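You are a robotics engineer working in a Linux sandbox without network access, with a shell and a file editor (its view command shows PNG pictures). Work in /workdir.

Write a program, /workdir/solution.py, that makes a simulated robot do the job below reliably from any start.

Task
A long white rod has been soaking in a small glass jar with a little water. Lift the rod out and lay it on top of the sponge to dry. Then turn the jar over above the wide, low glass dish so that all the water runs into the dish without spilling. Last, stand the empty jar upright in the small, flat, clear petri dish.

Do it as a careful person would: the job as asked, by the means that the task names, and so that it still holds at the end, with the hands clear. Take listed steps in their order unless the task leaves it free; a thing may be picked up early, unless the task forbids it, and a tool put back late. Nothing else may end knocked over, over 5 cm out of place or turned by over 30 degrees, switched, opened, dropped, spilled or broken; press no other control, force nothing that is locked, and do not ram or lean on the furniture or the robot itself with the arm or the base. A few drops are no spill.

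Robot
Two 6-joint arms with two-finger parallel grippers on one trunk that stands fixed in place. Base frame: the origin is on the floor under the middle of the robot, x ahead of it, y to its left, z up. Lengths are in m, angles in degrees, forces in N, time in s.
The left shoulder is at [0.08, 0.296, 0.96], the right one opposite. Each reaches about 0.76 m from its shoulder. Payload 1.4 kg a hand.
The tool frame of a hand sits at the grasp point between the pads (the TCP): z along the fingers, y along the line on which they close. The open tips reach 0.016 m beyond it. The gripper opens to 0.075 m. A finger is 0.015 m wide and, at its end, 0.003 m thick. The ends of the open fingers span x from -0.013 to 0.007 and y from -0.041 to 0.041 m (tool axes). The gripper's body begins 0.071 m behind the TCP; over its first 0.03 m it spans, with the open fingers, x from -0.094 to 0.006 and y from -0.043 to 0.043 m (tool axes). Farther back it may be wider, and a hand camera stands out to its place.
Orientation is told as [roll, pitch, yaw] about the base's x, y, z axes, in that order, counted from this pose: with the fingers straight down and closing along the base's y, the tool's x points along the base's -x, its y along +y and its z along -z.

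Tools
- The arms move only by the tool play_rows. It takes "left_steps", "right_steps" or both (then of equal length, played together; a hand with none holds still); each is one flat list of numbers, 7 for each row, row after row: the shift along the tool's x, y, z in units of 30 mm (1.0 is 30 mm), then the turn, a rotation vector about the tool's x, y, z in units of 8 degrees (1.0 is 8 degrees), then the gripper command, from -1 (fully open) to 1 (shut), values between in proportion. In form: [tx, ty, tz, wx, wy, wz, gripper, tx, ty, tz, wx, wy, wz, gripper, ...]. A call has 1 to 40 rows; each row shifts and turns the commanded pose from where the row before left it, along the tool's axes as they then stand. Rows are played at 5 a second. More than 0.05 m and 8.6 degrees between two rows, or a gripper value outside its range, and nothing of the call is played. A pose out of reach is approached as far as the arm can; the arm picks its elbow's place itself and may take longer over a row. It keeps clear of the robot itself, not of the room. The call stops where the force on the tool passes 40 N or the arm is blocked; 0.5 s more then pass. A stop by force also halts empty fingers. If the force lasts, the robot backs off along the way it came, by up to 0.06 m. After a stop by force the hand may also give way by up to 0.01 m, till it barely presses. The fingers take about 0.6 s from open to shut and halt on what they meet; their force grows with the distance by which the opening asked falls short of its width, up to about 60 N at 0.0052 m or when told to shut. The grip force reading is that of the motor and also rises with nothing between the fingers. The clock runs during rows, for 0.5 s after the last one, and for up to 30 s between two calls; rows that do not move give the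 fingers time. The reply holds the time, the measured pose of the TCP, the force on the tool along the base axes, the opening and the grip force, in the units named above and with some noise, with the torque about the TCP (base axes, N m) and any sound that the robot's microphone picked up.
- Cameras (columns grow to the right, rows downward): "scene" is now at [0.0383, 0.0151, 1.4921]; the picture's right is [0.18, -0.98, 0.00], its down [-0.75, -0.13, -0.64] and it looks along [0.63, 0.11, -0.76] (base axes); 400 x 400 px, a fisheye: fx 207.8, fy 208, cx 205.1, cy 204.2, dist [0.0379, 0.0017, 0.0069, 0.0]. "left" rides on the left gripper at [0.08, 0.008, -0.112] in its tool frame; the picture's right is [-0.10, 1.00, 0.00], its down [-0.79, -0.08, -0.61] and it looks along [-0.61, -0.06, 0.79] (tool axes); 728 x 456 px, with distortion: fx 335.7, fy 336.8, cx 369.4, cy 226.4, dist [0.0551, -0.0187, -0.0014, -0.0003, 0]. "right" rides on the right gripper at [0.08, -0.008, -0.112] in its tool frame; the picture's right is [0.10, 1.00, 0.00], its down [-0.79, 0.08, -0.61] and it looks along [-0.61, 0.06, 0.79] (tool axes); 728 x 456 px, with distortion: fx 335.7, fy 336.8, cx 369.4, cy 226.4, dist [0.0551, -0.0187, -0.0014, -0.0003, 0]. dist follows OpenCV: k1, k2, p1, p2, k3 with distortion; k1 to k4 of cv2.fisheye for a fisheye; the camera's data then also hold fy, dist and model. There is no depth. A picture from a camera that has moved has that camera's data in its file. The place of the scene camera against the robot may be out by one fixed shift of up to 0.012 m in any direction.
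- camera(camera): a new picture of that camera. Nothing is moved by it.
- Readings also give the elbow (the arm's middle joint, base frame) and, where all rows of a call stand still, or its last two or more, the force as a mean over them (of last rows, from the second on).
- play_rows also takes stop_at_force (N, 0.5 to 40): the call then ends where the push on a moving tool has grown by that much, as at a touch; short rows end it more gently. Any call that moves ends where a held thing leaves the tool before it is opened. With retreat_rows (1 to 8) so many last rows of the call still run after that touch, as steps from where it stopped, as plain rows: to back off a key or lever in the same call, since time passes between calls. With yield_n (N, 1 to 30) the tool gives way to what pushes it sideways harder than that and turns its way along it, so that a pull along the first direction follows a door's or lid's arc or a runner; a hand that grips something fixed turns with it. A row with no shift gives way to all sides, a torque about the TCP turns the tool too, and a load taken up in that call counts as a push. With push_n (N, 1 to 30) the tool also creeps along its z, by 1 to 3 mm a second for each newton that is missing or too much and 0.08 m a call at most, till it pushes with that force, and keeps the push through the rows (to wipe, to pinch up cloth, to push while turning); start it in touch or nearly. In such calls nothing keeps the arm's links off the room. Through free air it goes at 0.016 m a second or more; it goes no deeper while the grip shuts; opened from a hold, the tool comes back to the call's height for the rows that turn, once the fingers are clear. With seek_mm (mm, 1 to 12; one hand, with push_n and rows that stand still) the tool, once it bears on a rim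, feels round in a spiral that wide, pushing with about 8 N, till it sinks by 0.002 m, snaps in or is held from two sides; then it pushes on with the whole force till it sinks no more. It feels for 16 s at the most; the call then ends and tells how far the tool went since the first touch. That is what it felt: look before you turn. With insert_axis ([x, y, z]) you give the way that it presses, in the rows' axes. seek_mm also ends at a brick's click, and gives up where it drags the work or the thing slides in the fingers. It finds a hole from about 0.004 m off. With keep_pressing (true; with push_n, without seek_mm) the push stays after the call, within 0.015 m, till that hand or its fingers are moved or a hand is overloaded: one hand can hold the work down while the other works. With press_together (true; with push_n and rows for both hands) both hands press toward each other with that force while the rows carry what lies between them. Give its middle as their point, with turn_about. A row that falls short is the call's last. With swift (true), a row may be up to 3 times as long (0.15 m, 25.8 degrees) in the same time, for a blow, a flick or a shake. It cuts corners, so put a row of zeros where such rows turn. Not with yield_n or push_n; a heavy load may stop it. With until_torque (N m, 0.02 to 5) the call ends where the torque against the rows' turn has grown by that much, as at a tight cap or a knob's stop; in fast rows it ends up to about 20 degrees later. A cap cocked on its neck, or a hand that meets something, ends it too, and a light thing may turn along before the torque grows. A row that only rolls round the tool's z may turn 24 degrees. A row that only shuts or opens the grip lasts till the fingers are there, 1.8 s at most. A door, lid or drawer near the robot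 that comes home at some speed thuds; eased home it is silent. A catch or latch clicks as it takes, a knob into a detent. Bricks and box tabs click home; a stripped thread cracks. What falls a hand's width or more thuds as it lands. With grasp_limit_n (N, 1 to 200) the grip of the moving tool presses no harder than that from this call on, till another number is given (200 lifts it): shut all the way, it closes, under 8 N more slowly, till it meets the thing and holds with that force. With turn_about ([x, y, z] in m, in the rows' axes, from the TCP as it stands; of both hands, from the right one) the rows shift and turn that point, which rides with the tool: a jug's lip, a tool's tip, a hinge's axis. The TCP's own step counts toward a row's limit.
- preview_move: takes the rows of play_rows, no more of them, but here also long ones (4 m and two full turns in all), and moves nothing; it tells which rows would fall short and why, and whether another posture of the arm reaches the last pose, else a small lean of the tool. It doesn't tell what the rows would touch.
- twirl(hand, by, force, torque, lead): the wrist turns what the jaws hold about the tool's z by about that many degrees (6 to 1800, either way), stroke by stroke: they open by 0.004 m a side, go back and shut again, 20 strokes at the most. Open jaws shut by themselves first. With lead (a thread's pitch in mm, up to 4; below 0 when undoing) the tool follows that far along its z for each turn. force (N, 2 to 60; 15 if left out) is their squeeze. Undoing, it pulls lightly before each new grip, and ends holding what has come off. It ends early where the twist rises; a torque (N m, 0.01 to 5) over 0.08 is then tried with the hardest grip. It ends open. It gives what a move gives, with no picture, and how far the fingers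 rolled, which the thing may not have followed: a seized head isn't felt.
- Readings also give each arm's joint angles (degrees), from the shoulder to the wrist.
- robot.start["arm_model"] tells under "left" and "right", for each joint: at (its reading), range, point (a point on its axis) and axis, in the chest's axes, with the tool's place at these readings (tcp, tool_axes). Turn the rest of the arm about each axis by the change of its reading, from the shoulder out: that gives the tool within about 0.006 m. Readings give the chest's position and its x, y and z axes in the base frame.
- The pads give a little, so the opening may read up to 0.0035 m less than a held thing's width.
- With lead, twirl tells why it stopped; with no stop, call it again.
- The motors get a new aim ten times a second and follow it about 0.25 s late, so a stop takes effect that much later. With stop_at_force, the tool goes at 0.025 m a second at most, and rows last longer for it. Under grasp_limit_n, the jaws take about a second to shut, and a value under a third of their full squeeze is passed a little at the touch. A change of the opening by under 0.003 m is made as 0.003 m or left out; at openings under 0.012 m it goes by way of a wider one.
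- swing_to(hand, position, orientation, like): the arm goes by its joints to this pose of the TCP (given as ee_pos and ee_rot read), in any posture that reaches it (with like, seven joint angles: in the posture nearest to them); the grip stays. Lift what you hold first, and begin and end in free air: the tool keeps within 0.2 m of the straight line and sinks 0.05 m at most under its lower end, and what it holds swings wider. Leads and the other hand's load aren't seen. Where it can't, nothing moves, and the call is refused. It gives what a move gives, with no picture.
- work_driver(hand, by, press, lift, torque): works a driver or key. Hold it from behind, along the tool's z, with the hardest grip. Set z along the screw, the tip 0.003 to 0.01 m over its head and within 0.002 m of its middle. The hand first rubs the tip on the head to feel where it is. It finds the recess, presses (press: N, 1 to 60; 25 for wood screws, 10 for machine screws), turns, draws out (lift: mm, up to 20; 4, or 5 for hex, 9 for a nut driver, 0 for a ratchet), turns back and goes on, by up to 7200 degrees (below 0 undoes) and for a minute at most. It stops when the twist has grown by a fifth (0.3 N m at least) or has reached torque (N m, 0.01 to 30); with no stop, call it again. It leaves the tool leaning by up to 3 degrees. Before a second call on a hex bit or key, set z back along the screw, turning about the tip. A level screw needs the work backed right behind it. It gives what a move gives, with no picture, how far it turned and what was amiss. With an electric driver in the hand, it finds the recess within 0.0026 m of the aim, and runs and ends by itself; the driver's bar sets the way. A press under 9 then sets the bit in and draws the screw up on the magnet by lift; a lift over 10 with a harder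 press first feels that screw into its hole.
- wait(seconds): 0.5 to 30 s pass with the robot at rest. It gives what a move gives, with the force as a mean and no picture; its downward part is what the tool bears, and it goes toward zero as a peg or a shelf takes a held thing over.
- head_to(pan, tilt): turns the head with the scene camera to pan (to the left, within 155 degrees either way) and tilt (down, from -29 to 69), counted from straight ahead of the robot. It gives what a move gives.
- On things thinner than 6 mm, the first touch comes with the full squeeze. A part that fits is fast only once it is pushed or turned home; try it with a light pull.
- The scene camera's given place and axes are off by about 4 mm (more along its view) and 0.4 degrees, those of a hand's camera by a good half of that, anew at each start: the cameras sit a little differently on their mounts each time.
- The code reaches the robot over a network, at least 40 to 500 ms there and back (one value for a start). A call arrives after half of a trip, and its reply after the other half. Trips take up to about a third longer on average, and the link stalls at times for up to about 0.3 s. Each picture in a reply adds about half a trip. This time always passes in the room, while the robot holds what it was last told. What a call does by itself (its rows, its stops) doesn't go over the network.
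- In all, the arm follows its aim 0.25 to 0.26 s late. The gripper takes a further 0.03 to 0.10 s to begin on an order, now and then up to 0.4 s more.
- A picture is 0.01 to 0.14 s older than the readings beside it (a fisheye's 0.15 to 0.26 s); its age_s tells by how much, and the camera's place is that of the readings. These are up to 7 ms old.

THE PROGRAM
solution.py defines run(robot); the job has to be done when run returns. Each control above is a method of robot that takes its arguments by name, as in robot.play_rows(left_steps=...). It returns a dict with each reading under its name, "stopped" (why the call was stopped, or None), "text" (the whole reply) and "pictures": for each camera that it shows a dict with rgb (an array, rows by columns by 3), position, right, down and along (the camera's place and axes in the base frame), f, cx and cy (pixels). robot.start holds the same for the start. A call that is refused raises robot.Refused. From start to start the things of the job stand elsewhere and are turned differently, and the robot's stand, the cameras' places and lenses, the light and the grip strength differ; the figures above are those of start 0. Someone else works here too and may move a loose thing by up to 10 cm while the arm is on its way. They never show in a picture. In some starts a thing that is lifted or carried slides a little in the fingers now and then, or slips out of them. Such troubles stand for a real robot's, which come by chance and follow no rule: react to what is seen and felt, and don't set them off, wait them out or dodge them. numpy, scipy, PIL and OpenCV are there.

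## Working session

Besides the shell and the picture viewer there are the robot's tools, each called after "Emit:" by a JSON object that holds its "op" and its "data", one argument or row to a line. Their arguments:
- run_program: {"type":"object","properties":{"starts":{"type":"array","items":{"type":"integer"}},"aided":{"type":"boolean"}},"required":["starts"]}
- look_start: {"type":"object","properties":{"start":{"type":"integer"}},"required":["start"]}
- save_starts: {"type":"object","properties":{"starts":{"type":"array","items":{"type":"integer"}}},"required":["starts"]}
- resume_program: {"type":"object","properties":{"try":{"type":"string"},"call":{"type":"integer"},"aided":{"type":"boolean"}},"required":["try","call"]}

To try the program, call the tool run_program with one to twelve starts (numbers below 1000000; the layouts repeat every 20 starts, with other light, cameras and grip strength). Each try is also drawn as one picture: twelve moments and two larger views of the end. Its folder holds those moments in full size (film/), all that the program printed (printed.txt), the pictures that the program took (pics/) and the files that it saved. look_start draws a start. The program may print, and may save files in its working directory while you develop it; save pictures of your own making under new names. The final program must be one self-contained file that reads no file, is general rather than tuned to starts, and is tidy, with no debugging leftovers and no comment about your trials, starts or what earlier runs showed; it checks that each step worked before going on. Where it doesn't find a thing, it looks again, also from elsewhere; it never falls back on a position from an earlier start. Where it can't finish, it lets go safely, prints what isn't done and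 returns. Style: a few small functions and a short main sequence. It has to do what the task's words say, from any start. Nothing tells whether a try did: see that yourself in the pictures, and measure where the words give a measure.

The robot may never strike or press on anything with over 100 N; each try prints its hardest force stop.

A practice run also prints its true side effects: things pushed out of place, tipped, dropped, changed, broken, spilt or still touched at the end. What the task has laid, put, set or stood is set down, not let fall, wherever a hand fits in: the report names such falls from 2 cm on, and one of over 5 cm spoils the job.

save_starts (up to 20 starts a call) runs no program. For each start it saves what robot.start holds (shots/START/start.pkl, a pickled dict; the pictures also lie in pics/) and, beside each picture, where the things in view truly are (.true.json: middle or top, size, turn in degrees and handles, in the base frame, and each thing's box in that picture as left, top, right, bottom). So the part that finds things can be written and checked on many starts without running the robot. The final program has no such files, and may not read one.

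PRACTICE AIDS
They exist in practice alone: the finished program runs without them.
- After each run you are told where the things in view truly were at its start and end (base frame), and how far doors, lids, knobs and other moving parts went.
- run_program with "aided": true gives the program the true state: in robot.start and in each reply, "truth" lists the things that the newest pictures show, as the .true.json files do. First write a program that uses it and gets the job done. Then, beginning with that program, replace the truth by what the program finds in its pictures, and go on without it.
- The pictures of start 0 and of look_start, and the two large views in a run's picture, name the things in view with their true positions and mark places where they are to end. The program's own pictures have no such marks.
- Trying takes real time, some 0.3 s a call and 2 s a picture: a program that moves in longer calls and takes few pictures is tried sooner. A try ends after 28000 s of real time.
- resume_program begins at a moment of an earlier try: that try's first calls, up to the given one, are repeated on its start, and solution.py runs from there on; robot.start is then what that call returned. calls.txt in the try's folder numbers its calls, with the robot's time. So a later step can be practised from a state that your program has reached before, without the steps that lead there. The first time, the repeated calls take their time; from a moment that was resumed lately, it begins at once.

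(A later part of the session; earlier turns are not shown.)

```bash
cd /workdir/dev && cat p3_world.py p4_arm.py
```

```text
# ---------------------------------------------------------------- what is known

SLOTS = {"scene": range(0, 6), "left": range(6, 12), "right": range(12, 18),
         "sponge": [18, 19, 20], "rod on sponge": [18, 19, 21, 22, 23],  # x, y, then azimuth or offset and azimuth
         "jar": [24, 25], "rod in jar": [24, 25, 26, 27],  # x, y, then azimuth and lean
         "dish": [28, 29], "petri dish": [30, 31], "rod on table": [32, 33, 34, 35]}
ROD_PLACES = ("rod in jar", "rod on sponge", "rod on table")
# outline, least match, how far to search round the believed place, how well such a search tells the place
THINGS = {"sponge": (sponge_outline, 0.5, [0.12, 0.12, 1.6], [0.02, 0.02, 0.2]),
          "dish": (dish_outline, 0.55, [0.12, 0.12], [0.02, 0.02]),
          "jar": (jar_outline, 0.47, [0.12, 0.12], [0.02, 0.02]),
          "petri dish": (petri_outline, 0.35, [0.12, 0.12], [0.02, 0.02]),
          "rod in jar": (partial(rod_outline, "rod in jar"), 0.55, [0, 0, 3.2, 0], [0, 0, 0.3, 0.02]),
          "rod on sponge": (partial(rod_outline, "rod on sponge"), 0.55, [0, 0, 0.03, 0.03, 1.6], [0, 0, 0.01, 0.01, 0.1]),
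          "rod on table": (partial(rod_outline, "rod on table"), 0.55, [0.12, 0.12, 1.6, 0.3], [0.02, 0.02, 0.2, 0.15])}
WORKPLACE, WORKPLACE_HALF = np.array([0.6, 0.0]), np.array([0.25, 0.42])


class World:
    """Kalman filter over the errors of the head and the arms, and the places of the things."""

    def __init__(self):
        self.mean, self.cov = np.zeros(36), np.eye(36) * 1e-6
        self.set("scene", 0, np.diag([0.008] * 3 + [0.4 * DEG] * 3) ** 2)
        droop = np.array([0, 0.6, -0.6, 1.0, 0, 0]) * DEG
        for side in ARM_BASE:
            self.set(side, droop, np.diag(np.array([0.8, 0.7, 0.8, 1.2, 1.5, 2.0]) * DEG) ** 2 + 6 * np.outer(droop, droop))
        self["rod in jar"], self["rod on table"] = [0, 0, 0, ROD_LEAN], [0, 0, 0, np.pi / 2]
        self.known, self.jar_is_full = set(), True

    def __getitem__(self, name):
        return self.mean[SLOTS[name]]

    def __setitem__(self, name, value):
        self.mean[SLOTS[name]] = value

    def set(self, name, value, cov):
        """Start afresh on those parts of an entry for which cov gives a spread."""
        fresh = np.diag(cov) > 0
        slots = np.array(SLOTS[name])[fresh]
        self.mean[slots] = np.broadcast_to(value, fresh.shape)[fresh]
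        self.cov[slots], self.cov[:, slots] = 0, 0
        self.cov[np.ix_(slots, slots)] = cov[np.ix_(fresh, fresh)]

    def put(self, name, place, doubt=1.0):
        """Take a thing to be about there."""
        self.set(name, place, np.diag(doubt * np.array(THINGS[name][3])) ** 2)
        self.known.add(name)

    def loosen(self, name, sigma):
        self.cov[SLOTS[name], SLOTS[name]] += np.square(sigma)

    def belief(self, view, name):
        slots = [*SLOTS[view.name], *SLOTS[name]]
        return slots, self.mean[slots], self.cov[np.ix_(slots, slots)]

    def learn(self, view, name, guess):
        slots, mean, cov = self.belief(view, name)
        fit, fit_cov = refine(view, THINGS[name][0], guess, mean, cov)
        gain = self.cov[:, slots] @ np.linalg.inv(cov)
        self.mean += gain @ (fit - mean)
        self.cov += gain @ (fit_cov - cov) @ gain.T

    def locate(self, view, name, roam=False, shown=0.7):
        """Whether a picture shows a thing where it was believed to be. With roam it is also sought
        round that place, or all over if it has none. The better match is learnt from."""
        outline, enough, spread, _ = THINGS[name]
        _, mean, cov = self.belief(view, name)
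        guess, score = search(view, outline, mean, cov, shown=shown) if name in self.known else (mean, -1)
        if roam:
            lost = name not in self.known and spread[0] > 0
            if lost:
                mean[6:8], spread = WORKPLACE, [*WORKPLACE_HALF, *spread[2:]]
            elsewhere, better = search(view, outline, mean, cov, spread, 40000 if lost else 10000)
            if better > max(score, enough) + 0.06:
                self.put(name, elsewhere[6:])
                self.learn(view, name, elsewhere)
                return False
        if score >= enough:
            self.learn(view, name, guess)
        return score >= enough

    def posts(self, *but):
        """The known things, but for these, and the table as upright cylinders (x, y, radius, height)."""
        sizes = {"jar": (JAR_R, JAR_H), "dish": (DISH_R + 0.005, DISH_H), "petri dish": (PETRI_R, PETRI_H),
                 "sponge": (0.052, SPONGE_H)}
        posts = [(0, 0, 9, 0)]
        for name in self.known.difference(but):
            if name in ROD_PLACES:
                posts += rod_posts(*rod_axis(name, self[name]))
            else:
                posts.append((*self[name][:2], *sizes[name]))
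        return posts


def rod_posts(middle, along):
    return [(x, y, 0.01, z - TABLE + ROD_R) for x, y, z in middle + np.linspace(-0.95, 0.95, 11)[:, None] * ROD_HALF * along]


# ---------------------------------------------------------------- the arm

NOTHING = np.zeros((0, 4))


def hand_balls(gap):
    """Balls (x, y, z, radius) in tool axes that cover the gripper and its camera."""
    balls = [(-0.044, 0, -0.125, 0.036), (-0.044, 0, -0.166, 0.038), (0.09, 0, -0.125, 0.02), (0.04, 0, -0.125, 0.012)]
    for side in (-1, 1):
        y = gap / 2
        balls += [(-0.002, side * (y + 0.002), 0.006, 0.01), (-0.008, side * (y + 0.004), -0.022, 0.017),
                  (-0.002, side * (y + 0.008), -0.056, 0.017), (-0.04, side * (y + 0.008), -0.06, 0.017),
                  (-0.015, side * 0.025, -0.087, 0.025), (-0.072, side * 0.025, -0.087, 0.025)]
    return np.array(balls)


def cargo_balls(name, hold):
    """Balls in tool axes that outline the rod or the jar in that hold."""
    if name == "rod":
        points, radius = vec(np.linspace(-ROD_HALF, ROD_HALF, 11), 0.0, 0.0), ROD_R
    else:
        ring = JAR_R * level(np.arange(12) * np.pi / 6)
        points, radius = np.vstack([ring, ring + JAR_H * UP]), 0.0
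    return np.c_[(points - hold[0]) @ hold[1], [radius] * len(points)]


def clearance(centres, radii, posts):
    """For each row of balls, their least gap to any of the upright cylinders."""
    posts = np.array(posts)
    aside = np.linalg.norm(centres[..., None, :2] - posts[:, :2], axis=-1) - posts[:, 2]
    above = centres[..., None, 2] - TABLE - posts[:, 3]
    gaps = np.hypot(np.maximum(aside, 0), np.maximum(above, 0)) + np.minimum(np.maximum(aside, above), 0)
    return (gaps.min(-1) - radii).min(-1)


def sag(side, q):
    """How far each joint gives way under one newton of load."""
    pos = tool_pose(side, q)[0]
    levers = [((pos - point) * level(q[..., 0])).sum(-1) for point in arm_points(side, q)[:3]]
    return vec(0, *levers, 0, 0) / STIFFNESS


class Arm:
    """Moves one arm to true poses, allowing for its error and for its soft joints."""

    def __init__(self, robot, world, side):
        self.robot, self.world, self.side = robot, world, side
        self.note(robot.start)
        self.aim = self.goal = self.last_viewed = self.q
        self.trim, self.load, self.opening = np.zeros(6), 0.0, OPEN
        self.holding = self.hold = None

    def note(self, reply):
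        axes = Rotation.from_euler("xyz", reply[self.side + "_ee_rot"], degrees=True).as_matrix() @ FINGERS_DOWN
        self.q = joints(self.side, np.array(reply[self.side + "_ee_pos"]), axes)
        self.gap = reply[self.side + "_finger_gap"]

    def pose(self):
        return tool_pose(self.side, self.q + self.world[self.side])

    def readings(self, poses):
        """What the joints read when the tool truly is at these poses."""
        return np.array([joints(self.side, *pose) for pose in poses]) - self.world[self.side]

    def toward(self, point):
        return bearing(point[:2] - ARM_BASE[self.side][:2])

    def reaches(self, *poses, margin=2 * DEG):
        """Whether the joints stay that far from their ends in these poses."""
        q = self.readings(poses)
        q = np.vstack([q, q + self.world[self.side] * [0, 0, 0, 1, 1, 1]])
        return min((q - JOINT_LOW).min(), (JOINT_HIGH - q).min()) > margin

    def cargo(self):
        return cargo_balls(self.holding, self.hold) if self.holding else NOTHING

    def balls(self, readings, gap, cargo):
        """Centres, for each row of readings, and radii of balls that cover forearm, hand and cargo."""
        q = readings + self.world[self.side]
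        (pos, axes), (_, elbow, hinge, _) = tool_pose(self.side, q), arm_points(self.side, q)
        hand = np.vstack([hand_balls(gap), cargo])
        centres = pos[:, None] + hand[:, :3] @ axes.transpose(0, 2, 1)
        return np.concatenate([centres, stroke(hinge, elbow, 6)], 1), np.r_[hand[:, 3], [0.045] * 6]

    def room(self, poses, posts, gap, cargo=NOTHING):
        return clearance(*self.balls(self.readings(poses), gap, cargo), posts).min()

    def play(self, path, load=None):
        """Follow a path of joint readings, one a row, while the load changes to a new value."""
        loads = np.linspace(self.load, self.load if load is None else load, len(path))
        path, loads = np.vstack([path] + [path[-1]] * 4), np.r_[loads, [loads[-1]] * 4]
        lead = np.clip(2 * (path - np.vstack([self.q, self.q, path[:-2]])), -FRICTION, FRICTION)
        aims = path + lead + self.trim - loads[:, None] * sag(self.side, path)
        aims = np.clip(aims, JOINT_LOW - 4 * DEG, JOINT_HIGH + DEG)
        pos, axes = tool_pose(self.side, np.vstack([self.aim, aims]))
        shifts = np.einsum("nji,nj->ni", axes[:-1], np.diff(pos, axis=0)) / 0.03
        turns = Rotation.from_matrix(axes[:-1].transpose(0, 2, 1) @ axes[1:]).as_rotvec(degrees=True) / 8
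        rows = np.c_[shifts, turns, [1 - 2 * self.opening / OPEN] * len(path)]
        for part in np.array_split(np.arange(len(rows)), -(-len(rows) // 40)):
            reply = self.robot.play_rows(**{self.side + "_steps": rows[part].ravel().tolist()})
            self.note(reply)
            self.aim, self.goal, self.load = aims[part[-1]], path[part[-1]], loads[part[-1]]
            self.mind(reply["stopped"] or ("out of reach" if "out of reach" in reply["text"] else ""), len(part))

    def mind(self, stop, last_row):
        """React to a call that was stopped, or in which the held thing was lost."""
        if self.holding and self.gap < {"rod": ROD_R / 2, "jar": 1.75 * JAR_R}[self.holding]:
            stop, self.holding, self.load = "the %s slipped out" % self.holding, None, 0.0
        if self.load and "blocked" in stop and "row %d " % last_row in stop:
            self.renew_aim()  # at full stretch the sag under a load is taken for a block
        elif stop:
            self.goal, self.trim = np.clip(self.q, JOINT_LOW, JOINT_HIGH), np.zeros(6)
            self.aim = self.goal - self.load * sag(self.side, self.goal)
            self.renew_aim()
            raise Trouble("the %s arm stopped: %s" % (self.side, stop))

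    def renew_aim(self):
        """After a stop the commanded pose isn't known; set it anew."""
        pos, axes = tool_pose(self.side, self.aim)
        angles = Rotation.from_matrix(axes @ FINGERS_DOWN).as_euler("xyz", degrees=True)
        self.note(self.robot.swing_to(hand=self.side, position=pos.tolist(), orientation=angles.tolist()))

    def timed(self, knots, speed=0.15, spin=30 * DEG):
        """A path through joint readings that eases in and out."""
        knots = np.vstack([self.goal, np.clip(knots, JOINT_LOW, JOINT_HIGH)])
        fine = np.vstack([np.linspace(a, b, 10, endpoint=False) for a, b in zip(knots, knots[1:])] + [knots[-1]])
        pos, axes = tool_pose(self.side, fine)
        angles = Rotation.from_matrix(axes[:-1].transpose(0, 2, 1) @ axes[1:]).magnitude()
        lengths = np.linalg.norm(np.diff(pos, axis=0), axis=1)
        times = np.r_[0, np.cumsum(np.maximum(lengths / speed, angles / spin) + 1e-6)]
        steps = np.r_[0.3, 0.7, np.ones(int(times[-1] * 5)), 0.7, 0.3]
        ticks = np.cumsum(steps) / steps.sum() * times[-1]
        return np.array([np.interp(ticks, times, column) for column in fine.T]).T

    def move(self, *poses, load=None, **pace):
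        self.play(self.timed(self.readings(poses), **pace), load)

    def travel(self, pose, **pace):
        """Go to a pose, rising as far as it takes to keep clear of the things on the way."""
        def cost(path):
            gaps = clearance(*self.balls(path, self.gap, self.cargo()), self.world.posts())
            return (np.maximum(0.04 - gaps, 0) ** 2).sum() + 1e-5 * len(path)
        end, rises = self.readings([pose])[0], np.outer([0, 6, 12, 18, 26], [0, -DEG, 0, DEG, 0, 0])
        self.play(min((self.timed([self.goal + a, end + b, end], **pace) for a in rises for b in rises), key=cost))

    def settle(self, within=0.0015):
        """Correct the aim until the tool is where it was last sent."""
        for _ in range(4):
            pos, axes = tool_pose(self.side, np.array([self.goal, self.q]))
            twist = Rotation.from_matrix(axes[0].T @ axes[1]).magnitude()
            if np.linalg.norm((pos[0] - pos[1]) * [1, 1, 0.5]) < within and twist < max(1.2 * DEG, 8 * within):
                break
            self.trim = np.clip(self.trim + 0.5 * (self.goal - self.q), -2 * DEG, 2 * DEG)
            self.play([self.goal])

    def reach(self, pose, within=0.0015, speed=0.05):
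        """Go straight to a pose near by and settle there."""
        self.move(*line(tool_pose(self.side, self.goal + self.world[self.side]), pose), speed=speed)
        self.settle(within)

    def bear(self, load):
        """Take up or give off a load without moving; it also bends the links a little."""
        bend = 0.25 * (load - self.load) * sag(self.side, self.q)
        self.world[self.side] += bend
        self.world.loosen(self.side, 0.5 * bend)
        self.play(np.linspace(self.goal, self.goal - bend, 6), load)

    def open(self, opening=OPEN):
        self.holding = None
        if opening != self.opening:
            self.opening = opening
            self.play([self.goal])

    def grasp(self, name, hold, width):
        self.open(0.0)
        need(-0.006 < self.gap - width < 0.002, "the fingers missed the " + name)
        self.holding, self.hold = name, hold
        self.world.known -= set(ROD_PLACES) if name == "rod" else {name}

    def view(self):
        """A picture of the hand's camera; the arm's error may have changed with its posture."""
        drift = 0.15 * DEG + 0.01 * np.linalg.norm(self.q - self.last_viewed)
        self.world.loosen(self.side, drift * np.array([0.5, 0.6, 0.8, 1, 1, 1]))
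        self.last_viewed = self.q
        return View(self.side, self.robot.camera(camera=self.side)["pictures"][self.side], self.q)
```

```bash
cd /workdir/dev && cat p5_job.py dbg.py
```

```text
# ---------------------------------------------------------------- looking

# to the left of the place looked at, back from it and above it
VIEWPOINTS = [(0, 0.2, 0.23), (-0.12, 0.27, 0.25), (0.03, 0.21, 0.23), (0.14, 0.27, 0.25),
              (-0.04, 0.24, 0.26), (-0.24, 0.25, 0.25), (0, 0.32, 0.28), (0, 0.18, 0.23)]


def scan(arm):
    """Follow the larger things with the head's camera; the picture and the things that it bears out."""
    view = View("scene", arm.robot.camera(camera="scene")["pictures"]["scene"])
    centres, radii = arm.balls(arm.q[None], arm.gap, NOTHING)
    view.hide(centres[0], radii)
    names = [name for name in ("sponge", "dish", "jar") if name != arm.holding]
    return view, [name for name in names if arm.world.locate(view, name, roam=True, shown=0.5)]


def look(arm, name, **options):
    """Whether the hand's camera shows a thing where it was believed to be; the others in view help."""
    view = arm.view()
    for other in THINGS:
        if other != name and other in arm.world.known and other not in ROD_PLACES:
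            arm.world.locate(view, other)
    return arm.world.locate(view, name, **options)


def lookout(arm, xy, aside, back, height):
    """A pose from which the hand's camera sees a place below the fingers."""
    xy = xy + aside * level(arm.toward(xy) + np.pi / 2)[:2]
    azimuth = arm.toward(xy)
    poses = [(at(xy, height) - (back + more) * level(azimuth), facing(azimuth, (54 - 90 * more) * DEG))
             for more in sorted(np.arange(-0.1, 0.3, 0.02), key=abs)]
    return next((pose for pose in poses if arm.reaches(pose)), None)


def spot(arm, name, viewpoints=VIEWPOINTS):
    """Look for a thing, from one viewpoint after another, until two pictures agree on its place."""
    world = arm.world
    if not arm.holding:
        arm.open()
    for count, viewpoint in enumerate(viewpoints):
        if count == len(viewpoints) // 2 and len(viewpoints) > 4:
            world.known.discard(name)
        placed_by_host = THINGS[name][2][0] == 0
        pose = lookout(arm, world[name][:2] if name in world.known or placed_by_host else WORKPLACE, *viewpoint)
        if pose:
            arm.travel(pose)
            scan(arm)
            if look(arm, name, roam=True):
                return True
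    world.known.discard(name)
    return False


def find(arm, *names):
    for name in names:
        need(spot(arm, name), "the %s wasn't found" % name)


def find_rod(arm):
    """Which of its three places the rod is in; where it was last known to be is tried first."""
    for name in sorted(ROD_PLACES, key=lambda name: name not in arm.world.known):
        if spot(arm, name, VIEWPOINTS if name == "rod on table" else VIEWPOINTS[:4]):
            return name
    raise Trouble("the rod wasn't found")


def gauge_jar(arm):
    """See how the jar now sits in the fingers, with the jar's own frame standing in for the room."""
    view, (pos, axes) = arm.view(), tool_pose(arm.side, arm.q)
    view.pivot, twist = at(np.zeros(2)) + arm.hold[0], arm.hold[1] @ axes.T
    view.eye, view.axes, view.q = view.pivot + twist @ (view.eye - pos), twist @ view.axes, None
    mean, cov = np.zeros(8), np.diag([0.003, 0.002, 0.005, 0.7 * DEG, 4 * DEG, 0.1 * DEG, 1e-5, 1e-5]) ** 2
    guess, score = search(view, held_jar_outline, mean, cov, shown=0.6)
    if score > 0.5:
        guess = refine(view, held_jar_outline, guess, mean, cov)[0]
        arm.hold = arm.hold[0] + guess[:3], turn(guess[3:6]) @ arm.hold[1]


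# ---------------------------------------------------------------- the rod

def best(options):
    """Of tuples that begin with a merit, the one with the highest, or None."""
    return max(options, key=lambda option: option[0], default=None)


def rod_frame(along, spin):
    """Axes with x along the rod and, if there is no spin about it, z on its upper side."""
    return Rotation.from_euler("ZYX", [bearing(along), -np.arcsin(along[2]), spin]).as_matrix()


def rod_grasps(arm, name):
    """Merit, pose and hold of the ways to pinch the rod near one end."""
    middle, along = rod_axis(name, arm.world[name])
    ends, slants, depth = ([-1], [0], 0.0) if name == "rod in jar" else ([-1, 1], range(-45, 46, 15), 0.011)
    for end, slant, spin in itertools.product(ends, slants, range(-180, 180, 6)):
        axes = turn([0, slant * DEG, 0]) @ np.diag([1.0, -1.0, -1.0])
        hold = np.array([0.028 - ROD_HALF, 0, 0]) - depth * axes[:, 2], axes
        pose = placed(middle, rod_frame(end * along, spin * DEG), hold)
        if arm.reaches(pose, backed(pose, 0.06)):
            room = arm.room([pose, backed(pose, 0.03)], arm.world.posts(name), 0.026)
            if room > -0.006:
                yield 100 * min(room, 0.01) - abs(arm.readings([pose])[0, 4]) - abs(slant) * DEG, pose, hold


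def take_rod(arm):
    name = next(name for name in ROD_PLACES if name in arm.world.known)
    for approach in (arm.travel, arm.reach):
        plan = best(rod_grasps(arm, name))
        need(plan, "the rod can't be reached", OutOfReach)
        approach(backed(plan[1], 0.06))
        arm.settle(0.003)
        need(look(arm, name), "the rod has moved")
    _, pose, hold = best(rod_grasps(arm, name)) or plan
    arm.open(0.026)
    arm.reach(pose)
    arm.grasp("rod", hold, 2 * ROD_R)
    if name == "rod in jar":
        draw_out(arm, ROD_HALF - hold[0][0])
    else:
        arm.move(raised(pose, 0.05), speed=0.06)


def draw_out(arm, length):
    """Lead the rod's lower end straight to the middle of the jar's mouth and above it."""
    (pos, axes), tip = arm.pose(), at(arm.world["jar"], JAR_H + 0.03)
    ends = [facing(bearing(axes[:, 2]), pitch * DEG) for pitch in range(0, -31, -5)]
    end = next((end for end in ends if arm.reaches((tip - length * end[:, 0], end))), ends[-1])
    arm.move(*[(p - length * a[:, 0], a) for p, a in line((pos + length * axes[:, 0], axes), (tip, end))], speed=0.08)


def over(pose, point):
    """The pose turned alike whose fingers point at a point from above the jar's height."""
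    return point + 0.01 * pose[1][:, 0] + 0.11 * pose[1][:, 2] / pose[1][2, 2], pose[1]


def rod_layings(arm, point):
    """Merit and axes of the ways to lay the rod there; it should leave the hand room at the jar later."""
    world = arm.world
    later = [placed(at(world[name]), turn(arm.toward(world[name]) * UP), jar_hold(32 * DEG, 0.065))
             for name in ("jar", "petri dish")]
    later += [backed(pose, 0.04) for pose in later]
    posts = world.posts("sponge") + [(*world["petri dish"], PETRI_R, JAR_H)]
    for azimuth in np.arange(0, 360, 10) * DEG:
        merit = 60 * min(arm.room(later, rod_posts(point, level(azimuth)), OPEN), 0.025)
        merit += 0.3 * abs(np.cos(azimuth - world["sponge"][2]))
        for spin in np.arange(-45, 46, 5) * DEG:
            frame = rod_frame(level(azimuth), spin)
            pose = placed(point, frame, arm.hold)
            if pose[1][2, 2] < -0.55 and arm.reaches(pose, over(pose, point)):
                room = min(arm.room([pose], posts[1:], 0.03, arm.cargo()), arm.room([pose], posts, 0.03) + 0.02)
                if room > 0.005:
                    yield merit + 100 * min(room, 0.025) - abs(spin) - 0.5 * abs(arm.readings([pose])[0, 4]), frame


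def lay_rod(arm):
    world = arm.world
    scan(arm)

    def top():
        return at(world["sponge"], SPONGE_H + ROD_R)
    plan = best(rod_layings(arm, top()))
    need(plan, "the sponge can't be reached", OutOfReach)
    frame = plan[1]
    arm.travel(over(placed(top(), frame, arm.hold), top()))
    need(look(arm, "sponge", roam=True), "the sponge has moved")
    arm.move(raised(placed(top(), frame, arm.hold), 0.1), speed=0.08)
    arm.reach(raised(placed(top(), frame, arm.hold), 0.025), speed=0.08)
    need(world.locate(arm.view(), "sponge", shown=0.35) or "sponge" in scan(arm)[1], "the sponge has moved")
    release_rod(arm, raised(placed(top(), frame, arm.hold), 0.005))
    world.put("rod on sponge", [0, 0, 0, 0, bearing(frame[:, 0])], doubt=0.6)


def release_rod(arm, pose):
    """Let go just above the rod's bed: a rod that is pressed down shoves the sponge aside."""
    arm.reach(pose, speed=0.03)
    arm.open(0.014)
    arm.open(0.03)
    arm.move(backed(pose, 0.04), raised(backed(pose, 0.04), 0.05), speed=0.08)


# ---------------------------------------------------------------- the jar

# the hand's roll, pitch and swing in degrees, and its room over the dish in mm
POUR = np.array([(0, 30, 0, 40), (25, 25, 0, 40), (50, 20, 0, 45), (72, 15, 0, 30), (87, 15, 0, 30), (101, 15, 0, 33),
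                 (111, 13, 0, 45), (111, -2, 0, 45), (118, -15, 20, 40), (129, -27, 32, 40)]) * [DEG, DEG, DEG, 0.001]


def jar_hold(pitch, height):
    axes = facing(0, pitch)
    return height * UP + 0.004 * axes[:, 2], axes


def jar_stance(arm, point, hold, *but):
    """Merit (nearly the room) and axes of the best way in and out for a hand on a jar that stands there."""
    options = [(-1.0, None)]
    for swing in np.arange(-30, 31, 5) * DEG:
        frame = turn((arm.toward(point) + swing) * UP)
        way = [backed(placed(point, frame, hold), back) for back in (0, 0.03, 0.06)]
        if arm.reaches(*way):
            options.append((min(arm.room(way, arm.world.posts("jar", *but), OPEN), 0.016) - 0.008 * abs(swing), frame))
    return best(options)


def petri_floor(world):
    return at(world["petri dish"], PETRI_FLOOR)


def jar_grasps(arm):
    """Merit, hold and axes of the ways to take the jar. A full one is held low, to keep the fingers dry."""
    world = arm.world
    heights = (0.065, 0.07, 0.075) if world.jar_is_full else (0.065, 0.075, 0.085, 0.095)
    for pitch, height in itertools.product(np.arange(22, 41, 3) * DEG, heights):
        hold = jar_hold(pitch, height)
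        here, frame = jar_stance(arm, at(world["jar"]), hold)
        there = jar_stance(arm, petri_floor(world), hold)[0]
        if here > 0.002 and (pour_path(arm, hold) if world.jar_is_full else there > 0.005):
            yield here + 0.6 * max(there, 0) - 0.3 * height - 0.01 * abs(pitch - 34 * DEG), hold, frame


def take_jar(arm):
    world = arm.world
    find(arm, "jar")
    plan = best(jar_grasps(arm))
    need(plan, "the jar can't be taken to its next place", OutOfReach)
    _, hold, frame = plan
    for approach, back in ((arm.travel, 0.09), (arm.reach, 0.05)):
        approach(backed(placed(at(world["jar"]), frame, hold), back))
        arm.settle(0.003)
        need(world.locate(arm.view(), "jar"), "the jar has moved")
    pose = placed(at(world["jar"]), frame, hold)
    arm.reach(backed(pose, 0.045))
    arm.reach(pose, speed=0.04)
    arm.grasp("jar", hold, 2 * JAR_R)
    gauge_jar(arm)
    arm.bear(FULL_JAR if world.jar_is_full else EMPTY_JAR)
    arm.move(raised(pose, 0.025), speed=0.06)


def pour_pose(arm, hold, roll, pitch, swing, room, short):
    """The pose for a stage of the pour with the jar's lip that far short of the dish's middle."""
    azimuth = arm.toward(arm.world["dish"])
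    lip = at(arm.world["dish"], 0.2) - short * level(azimuth) - 0.015 * level(azimuth + np.pi / 2)
    axes = facing(azimuth + swing, pitch, -roll)
    frame = axes @ hold[1].T
    downhill = unit(frame[:, 2] * frame[2, 2] - UP)
    pose = placed(lip - JAR_H * frame[:, 2] - JAR_R * np.sin(roll) * downhill, frame, hold)
    for _ in range(4):
        pose = raised(pose, room - arm.room([pose], arm.world.posts("jar"), 2 * JAR_R, cargo_balls("jar", hold)))
    return pose


def pour_path(arm, hold):
    """The poses of the pour, as near the dish's middle as the arm gets; none if that isn't near enough."""
    def nearest(stage, least, most):
        poses = (pour_pose(arm, hold, *stage, short) for short in np.arange(least, most + 0.001, 0.01))
        return next((pose for pose in poses if arm.reaches(pose, margin=DEG)), None)
    for short in np.arange(0, 0.061, 0.01):
        path = [nearest(stage, short, short) for stage in POUR[3:8]]
        if all(path):
            path = [nearest(stage, short, 0.2) for stage in POUR[:3]] + path
            return all(path) and path + [pose for pose in (nearest(stage, short, 0.06) for stage in POUR[8:]) if pose]
    return None


def pour(arm):
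    for _ in range(2):
        path = pour_path(arm, arm.hold)
        need(path, "the dish can't be reached", OutOfReach)
        arm.travel(path[0], speed=0.1)
        seen = "dish" in scan(arm)[1] or arm.world.locate(arm.view(), "dish", shown=0.35)
        if seen:
            break
    need(seen, "the dish isn't seen under the jar")
    gauge_jar(arm)
    path = pour_path(arm, arm.hold) or path
    try:
        arm.move(*path[:3], spin=20 * DEG)
        arm.settle(0.006)
        arm.move(*path[3:7], spin=10.5 * DEG, load=EMPTY_JAR)
        arm.move(*path[7:], spin=20 * DEG)
        arm.robot.wait(seconds=2)
        arm.world.jar_is_full = (arm.pose()[1] @ arm.hold[1].T)[2, 2] > np.cos(100 * DEG)
    finally:
        stage = np.argmin([np.linalg.norm(q - arm.goal) for q in arm.readings(path)])
        arm.move(*path[stage::-1])


def set_down(arm, point, frame):
    """Lower the jar till it nearly stands, then give off its weight, so that the soft arm lets it down."""
    arm.reach(raised(placed(point, frame, arm.hold), 0.002), speed=0.02, within=0.002)
    arm.bear(0.0)
    pos, axes = arm.pose()
    arm.open()
    arm.world.put("jar", (pos - axes @ arm.hold[1].T @ arm.hold[0])[:2], doubt=0.3)
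    arm.move(*line((pos, axes), backed((pos, axes), 0.08)), speed=0.06)


def stand_jar(arm):
    world = arm.world
    need(jar_stance(arm, petri_floor(world), arm.hold)[0] > -0.01, "the petri dish can't be reached", OutOfReach)
    find(arm, "petri dish")
    gauge_jar(arm)
    room, frame = jar_stance(arm, petri_floor(world), arm.hold)
    need(room > 0.002, "the petri dish can't be reached", OutOfReach)
    arm.travel(backed(raised(placed(petri_floor(world), frame, arm.hold), 0.055), 0.02), speed=0.12)
    arm.settle(0.004)
    for height in (0.024, 0.02):
        arm.reach(raised(placed(petri_floor(world), frame, arm.hold), height))
        gauge_jar(arm)
        need(world.locate(arm.view(), "petri dish", shown=0.4), "the petri dish has moved")
    arm.reach(raised(placed(petri_floor(world), frame, arm.hold), 0.017))
    set_down(arm, petri_floor(world), frame)


# ---------------------------------------------------------------- the job

def let_go(arm):
    """Put whatever is held on a free spot of the table, near the jar's last place."""
    world = arm.world
    others = [world[name][:2] for name in ("sponge", "dish", "petri dish") if name in world.known]
    spots = [world["jar"] + share * (other - world["jar"]) for share in (0, 0.25, 0.5, 0.75) for other in others]
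    if arm.holding == "rod":
        points = [at(xy, 0.02) for xy in spots]
        plan = best((merit, frame, point) for point in points for merit, frame in rod_layings(arm, point))
        need(plan, "no free spot for the rod")
        arm.travel(raised(placed(plan[2], plan[1], arm.hold), 0.1))
        release_rod(arm, placed(plan[2], plan[1], arm.hold))
        world.put("rod on table", [*plan[2][:2], bearing(plan[1][:, 0]), np.pi / 2])
    elif arm.holding == "jar":
        points = [at(xy) for xy in spots if clearance(at(xy, 0.005)[None], JAR_R, world.posts()[1:]) > 0.01]
        plan = best((*jar_stance(arm, point, arm.hold), point) for point in points[:3] or [at(world["jar"])])
        need(plan[1] is not None, "no free spot for the jar")
        arm.travel(backed(raised(placed(plan[2], plan[1], arm.hold), 0.055), 0.02), speed=0.1)
        arm.reach(raised(placed(plan[2], plan[1], arm.hold), 0.02), within=0.003)
        set_down(arm, plan[2], plan[1])


def park(arm):
    arm.open()
    arm.travel((ARM_BASE[arm.side] + [0.22, 0, 0.14], facing(0, 55 * DEG)))


def rod_is_drying(arm):
    return not arm.holding and find_rod(arm) == "rod on sponge"


def dry_rod(arm):
    if not arm.holding:
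        take_rod(arm)
    lay_rod(arm)


def jar_is_empty(arm):
    return not arm.world.jar_is_full


def empty_jar(arm):
    if not arm.holding:
        take_jar(arm)
    pour(arm)


def jar_is_in_petri_dish(arm):
    if arm.holding:
        return False
    find(arm, "jar", "petri dish")
    return np.linalg.norm(arm.world["jar"] - arm.world["petri dish"]) < PETRI_R - JAR_R + 0.003


def put_jar_in_petri_dish(arm):
    if not arm.holding:
        take_jar(arm)
    stand_jar(arm)


def achieve(arms, is_done, act):
    """Act until the check passes. What is out of reach calls for a new hold, or for the other arm."""
    complaint = "it didn't hold"
    for attempt in range(8, -1, -1):
        try:
            if is_done(arms[0]):
                return
            if attempt:
                act(arms[0])
        except OutOfReach as trouble:
            complaint = trouble
            if arms[0].holding:
                let_go(arms[0])
            else:
                park(arms[0])
                arms.reverse()
        except Trouble as trouble:
            complaint = trouble
    raise Trouble(complaint)


STEPS = [("lay the rod on the sponge", rod_is_drying, dry_rod),
         ("empty the jar into the wide dish", jar_is_empty, empty_jar),
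         ("stand the jar in the petri dish", jar_is_in_petri_dish, put_jar_in_petri_dish),
         ("see that the rod still lies on the sponge", rod_is_drying, dry_rod)]


def run(robot):
    world = World()
    arms = [Arm(robot, world, side) for side in ("right", "left")]
    left_to_do = list(STEPS)
    try:
        robot.head_to(pan=0, tilt=45)
        scan(arms[0])
        find(arms[0], "sponge", "petri dish", "dish", "jar")
        while left_to_do:
            achieve(arms, *left_to_do[0][1:])
            left_to_do.pop(0)
    except (Trouble, robot.Refused) as trouble:
        print("Not done: %s (%s)." % ("; ".join(step[0] for step in left_to_do), trouble))
    try:
        let_go(arms[0])
        park(arms[0])
    except (Trouble, robot.Refused) as trouble:
        print("The hand isn't clear: %s." % trouble)


# ======================= practice logging (not part of the final program)
import pickle as _pickle, traceback as _tb, sys as _sys
_run = run
_OUT = open('dbg.txt', 'w')
def _p(*a): print(*a, file=_OUT, flush=True)
_LOG = []
np.set_printoptions(precision=3, suppress=True, linewidth=170)
_NM = {'sponge': 'sponge', 'jar': 'rod jar', 'dish': 'crystallising dish', 'petri dish': 'petri dish', 'rod on table': 'white stirring rod'}
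_W = []; _S = []; _A = []; _SC = []
def _stack():
    f = _sys._getframe(2); st = []
    while f and f.f_code.co_name != 'run': st.append(f.f_code.co_name); f = f.f_back
    return st
class _Spy:
    def __init__(s, robot):
        s.r = robot; s.start = robot.start; s.Refused = robot.Refused; s.T = {}; s.n = 0; s.clock = 0; s.note(robot.start); s.last = None
    def note(s, r):
        s.clock = r.get('clock', s.clock)
        for t in r.get('truth', []):
            old = s.T.get(t['name'])
            if old and (np.abs(np.subtract(old['centre'], t['centre'])).max() > 0.0015 or abs((old.get('tilt') or 0) - (t.get('tilt') or 0)) > 1):
                _p('    ~', s.n, t['name'][-8:], t['centre'], 'tilt', t.get('tilt'))
            elif old: continue
            s.T[t['name']] = t
        for l in r['text'].split('\n'):
            if not l.startswith(('clock', 'left_', 'right_', 'chest', 'head pan', 'right joints allow', 'left joints allow', 'taken', 'stops so far')): _p('    !', s.n, l[:200])
    def __getattr__(s, name):
        def call(**k):
            st = _stack()
            top = [f for f in st[::-1] if f not in ('achieve', 'play', 'move', 'call', 'mind', '_s', 'view', '<listcomp>', 'settle', 'reach', 'open', 'travel', 'scan', 'look', 'gauge_jar', '_g', 'bear', 'grasp', 'renew_aim')]
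            if top != s.last: _p('==', s.n + 1, s.clock, '>'.join(top)); s.last = top
            if _FAULT: k = _FAULT(s, name, k, st) or k
            r = getattr(s.r, name)(**k); s.n += 1; s.note(r)
            _LOG.append(dict(n=s.n, name=name, args=k, reply=r, stack=st, mean=_W[0].mean.copy(), cov=_W[0].cov.copy(), known=set(_W[0].known), holds={a.side: (a.holding, a.hold) for a in _A}))
            return r
        return call
_init = World.__init__
def _i(self): _init(self); _W[:] = [self]
World.__init__ = _i
_ainit = Arm.__init__
def _ai(self, *a): _ainit(self, *a); _A.append(self)
Arm.__init__ = _ai
_search = search
def search(*a, **k):
    r = _search(*a, **k); _SC.append(round(float(r[1]), 2)); return r
_locate = World.locate
def _l(self, view, name, *a, **k):
    _SC.clear(); before = self[name].copy()
    ok = _locate(self, view, name, *a, **k)
    t = _S[0].T.get(_NM.get(name))
    _p('  loc', _S[0].n, view.name, name, 'OK' if ok else '--' if (before == self[name]).all() else 'JUMP', _SC, self[name], ((self[name][:2] - t['centre'][:2]) * 1000).round() if t else '')
    return ok
World.locate = _l
_gauge = gauge_jar
def gauge_jar(arm, *a):
    _SC.clear(); r = _gauge(arm, *a); pos, axes = arm.pose(); fr = axes @ arm.hold[1].T; c = pos - fr @ arm.hold[0] + .055 * fr[:, 2]
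    _p('  gauge', _S[0].n, _SC, r, 'hold', (arm.hold[0] * 1000).round(1), 'pitch %.1f roll %.1f' % (np.degrees(-np.arcsin(arm.hold[1][2, 2])), np.degrees(np.arcsin(arm.hold[1][2, 1]))), 'jar at', c, 'tilt %.1f' % np.degrees(np.arccos(fr[2, 2])))
    return r
_settle = Arm.settle
def _s(self, within=0.0015):
    n = _S[0].n; _settle(self, within)
    pos = tool_pose(self.side, np.array([self.goal, self.q]))[0]
    _p('  settle', n, _S[0].n - n, 'left', ((pos[1] - pos[0]) * 1000).round(1), 'q', np.degrees(self.q).round())
Arm.settle = _s
_tinit = Trouble.__init__
def _t(self, *a): Exception.__init__(self, *a); _p('TROUBLE', _S[0].n, *a); print('trouble at', _S[0].n, *a)
Trouble.__init__ = _t
_FAULT = None
def run(robot):
    spy = _Spy(robot); _S[:] = [spy]
    try: _run(spy)
    except Exception: _tb.print_exc(file=_OUT); print(_tb.format_exc()[-300:])
    _pickle.dump((robot.start, _LOG), open('log.pkl', 'wb'))
    _OUT.flush()
```

Emit:
{"op": "run_program", "data": {
  "starts": [0,1,2,3],
  "aided": true
}}

```text
start 0: the program ran to its end; ended at 234 s after 103 calls; force stops 0; side effects: none; picture: runs/029_start0/film.png
truly, at the start (base frame, m): white stirring rod middle [0.616, -0.064, 0.98], turned -45.0 degrees; sponge middle [0.492, -0.116, 0.896]; rod jar middle [0.601, -0.049, 0.935], turned -45.0 degrees; crystallising dish middle [0.506, 0.144, 0.922], turned 50.0 degrees; petri dish middle [0.618, -0.192, 0.887], turned 109.0 degrees; lab wipes box middle [0.51, 0.433, 1.051], turned -56.0 degrees; masking tape roll middle [0.736, -0.29, 0.904], turned -45.0 degrees
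truly, at the end (base frame, m): white stirring rod middle [0.491, -0.117, 0.916], turned -170.0 degrees; sponge middle [0.492, -0.116, 0.896]; rod jar middle [0.614, -0.194, 0.939], turned -59.0 degrees; crystallising dish middle [0.506, 0.144, 0.922], turned 50.0 degrees; petri dish middle [0.618, -0.192, 0.887], turned 109.0 degrees; lab wipes box middle [0.51, 0.433, 1.051], turned -56.0 degrees
truly, parts that move: grey spray bottle trigger turns from 0 (shut) to 20 (open) degrees: -0 at the start, -0 to -0 on the way, -0 at the end

start 1: the program ran to its end; ended at 255 s after 107 calls; force stops 0; side effects: none; picture: runs/029_start1/film.png
truly, at the start (base frame, m): white stirring rod middle [0.651, -0.029, 0.98], turned -45.0 degrees; sponge middle [0.513, 0.01, 0.896]; rod jar middle [0.636, -0.014, 0.935], turned -45.0 degrees; crystallising dish middle [0.59, 0.185, 0.922], turned -127.0 degrees; petri dish middle [0.652, -0.175, 0.887], turned -57.0 degrees; lab wipes box middle [0.545, 0.468, 1.051], turned -56.0 degrees; masking tape roll middle [0.771, -0.255, 0.904], turned -45.0 degrees
truly, at the end (base frame, m): white stirring rod middle [0.508, 0.016, 0.916], turned -146.0 degrees; sponge middle [0.513, 0.01, 0.896]; rod jar middle [0.649, -0.177, 0.939], turned -59.0 degrees; crystallising dish middle [0.59, 0.185, 0.922], turned -127.0 degrees; petri dish middle [0.652, -0.175, 0.887], turned -57.0 degrees; lab wipes box middle [0.545, 0.468, 1.051], turned -56.0 degrees

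start 2: the program ran to its end; ended at 494 s after 202 calls; force stops 0; side effects: none; picture: runs/029_start2/film.png
truly, at the start (base frame, m): white stirring rod middle [0.651, -0.029, 0.98], turned -45.0 degrees; sponge middle [0.583, -0.146, 0.896]; rod jar middle [0.636, -0.014, 0.935], turned -45.0 degrees; crystallising dish middle [0.583, 0.156, 0.922], turned -42.0 degrees; petri dish middle [0.728, -0.108, 0.887], turned 132.0 degrees; lab wipes box middle [0.545, 0.468, 1.051], turned -56.0 degrees; masking tape roll middle [0.771, -0.255, 0.904], turned -45.0 degrees
truly, at the end (base frame, m): white stirring rod middle [0.584, -0.154, 0.916], turned 21.0 degrees; sponge middle [0.568, -0.158, 0.896]; rod jar middle [0.683, -0.13, 0.939], turned -54.0 degrees; crystallising dish middle [0.583, 0.156, 0.922], turned -42.0 degrees; petri dish middle [0.688, -0.127, 0.887], turned 121.0 degrees; lab wipes box middle [0.545, 0.468, 1.051], turned -56.0 degrees
trouble at 82 the petri dish can't be reached
trouble at 117 the right arm stopped: the jar slipped out
trouble at 154 the petri dish has moved

start 3: the program ran to its end; ended at 168 s after 69 calls; force stops 0; side effects: none; picture: runs/029_start3/film.png
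truly, at the start (base frame, m): white stirring rod middle [0.686, 0.007, 0.98], turned -45.0 degrees; sponge middle [0.584, -0.048, 0.896]; rod jar middle [0.672, 0.021, 0.935], turned -45.0 degrees; crystallising dish middle [0.658, 0.223, 0.922], turned 50.0 degrees; petri dish middle [0.627, -0.176, 0.887], turned 38.0 degrees; lab wipes box middle [0.581, 0.504, 1.051], turned -56.0 degrees; masking tape roll middle [0.806, -0.22, 0.904], turned -45.0 degrees
truly, at the end (base frame, m): white stirring rod middle [0.607, -0.021, 0.884], turned 36.0 degrees; sponge middle [0.571, -0.072, 0.896]; rod jar middle [0.672, 0.019, 0.935], turned -46.0 degrees; crystallising dish middle [0.658, 0.223, 0.922], turned 50.0 degrees; petri dish middle [0.627, -0.176, 0.887], turned 38.0 degrees; lab wipes box middle [0.581, 0.504, 1.051], turned -56.0 degrees
trouble at 37 the sponge has moved
trouble at 40 the sponge has moved
trouble at 43 the sponge has moved
trouble at 46 the sponge has moved
trouble at 49 the sponge has moved
trouble at 52 the sponge has moved
trouble at 55 the sponge has moved
trouble at 58 the sponge has moved
trouble at 58 the sponge has moved
Not done: lay the rod on the sponge; empty the jar into the wide dish; stand the jar in the petri dish; see that the rod still lies on the sponge (the sponge has moved).
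```

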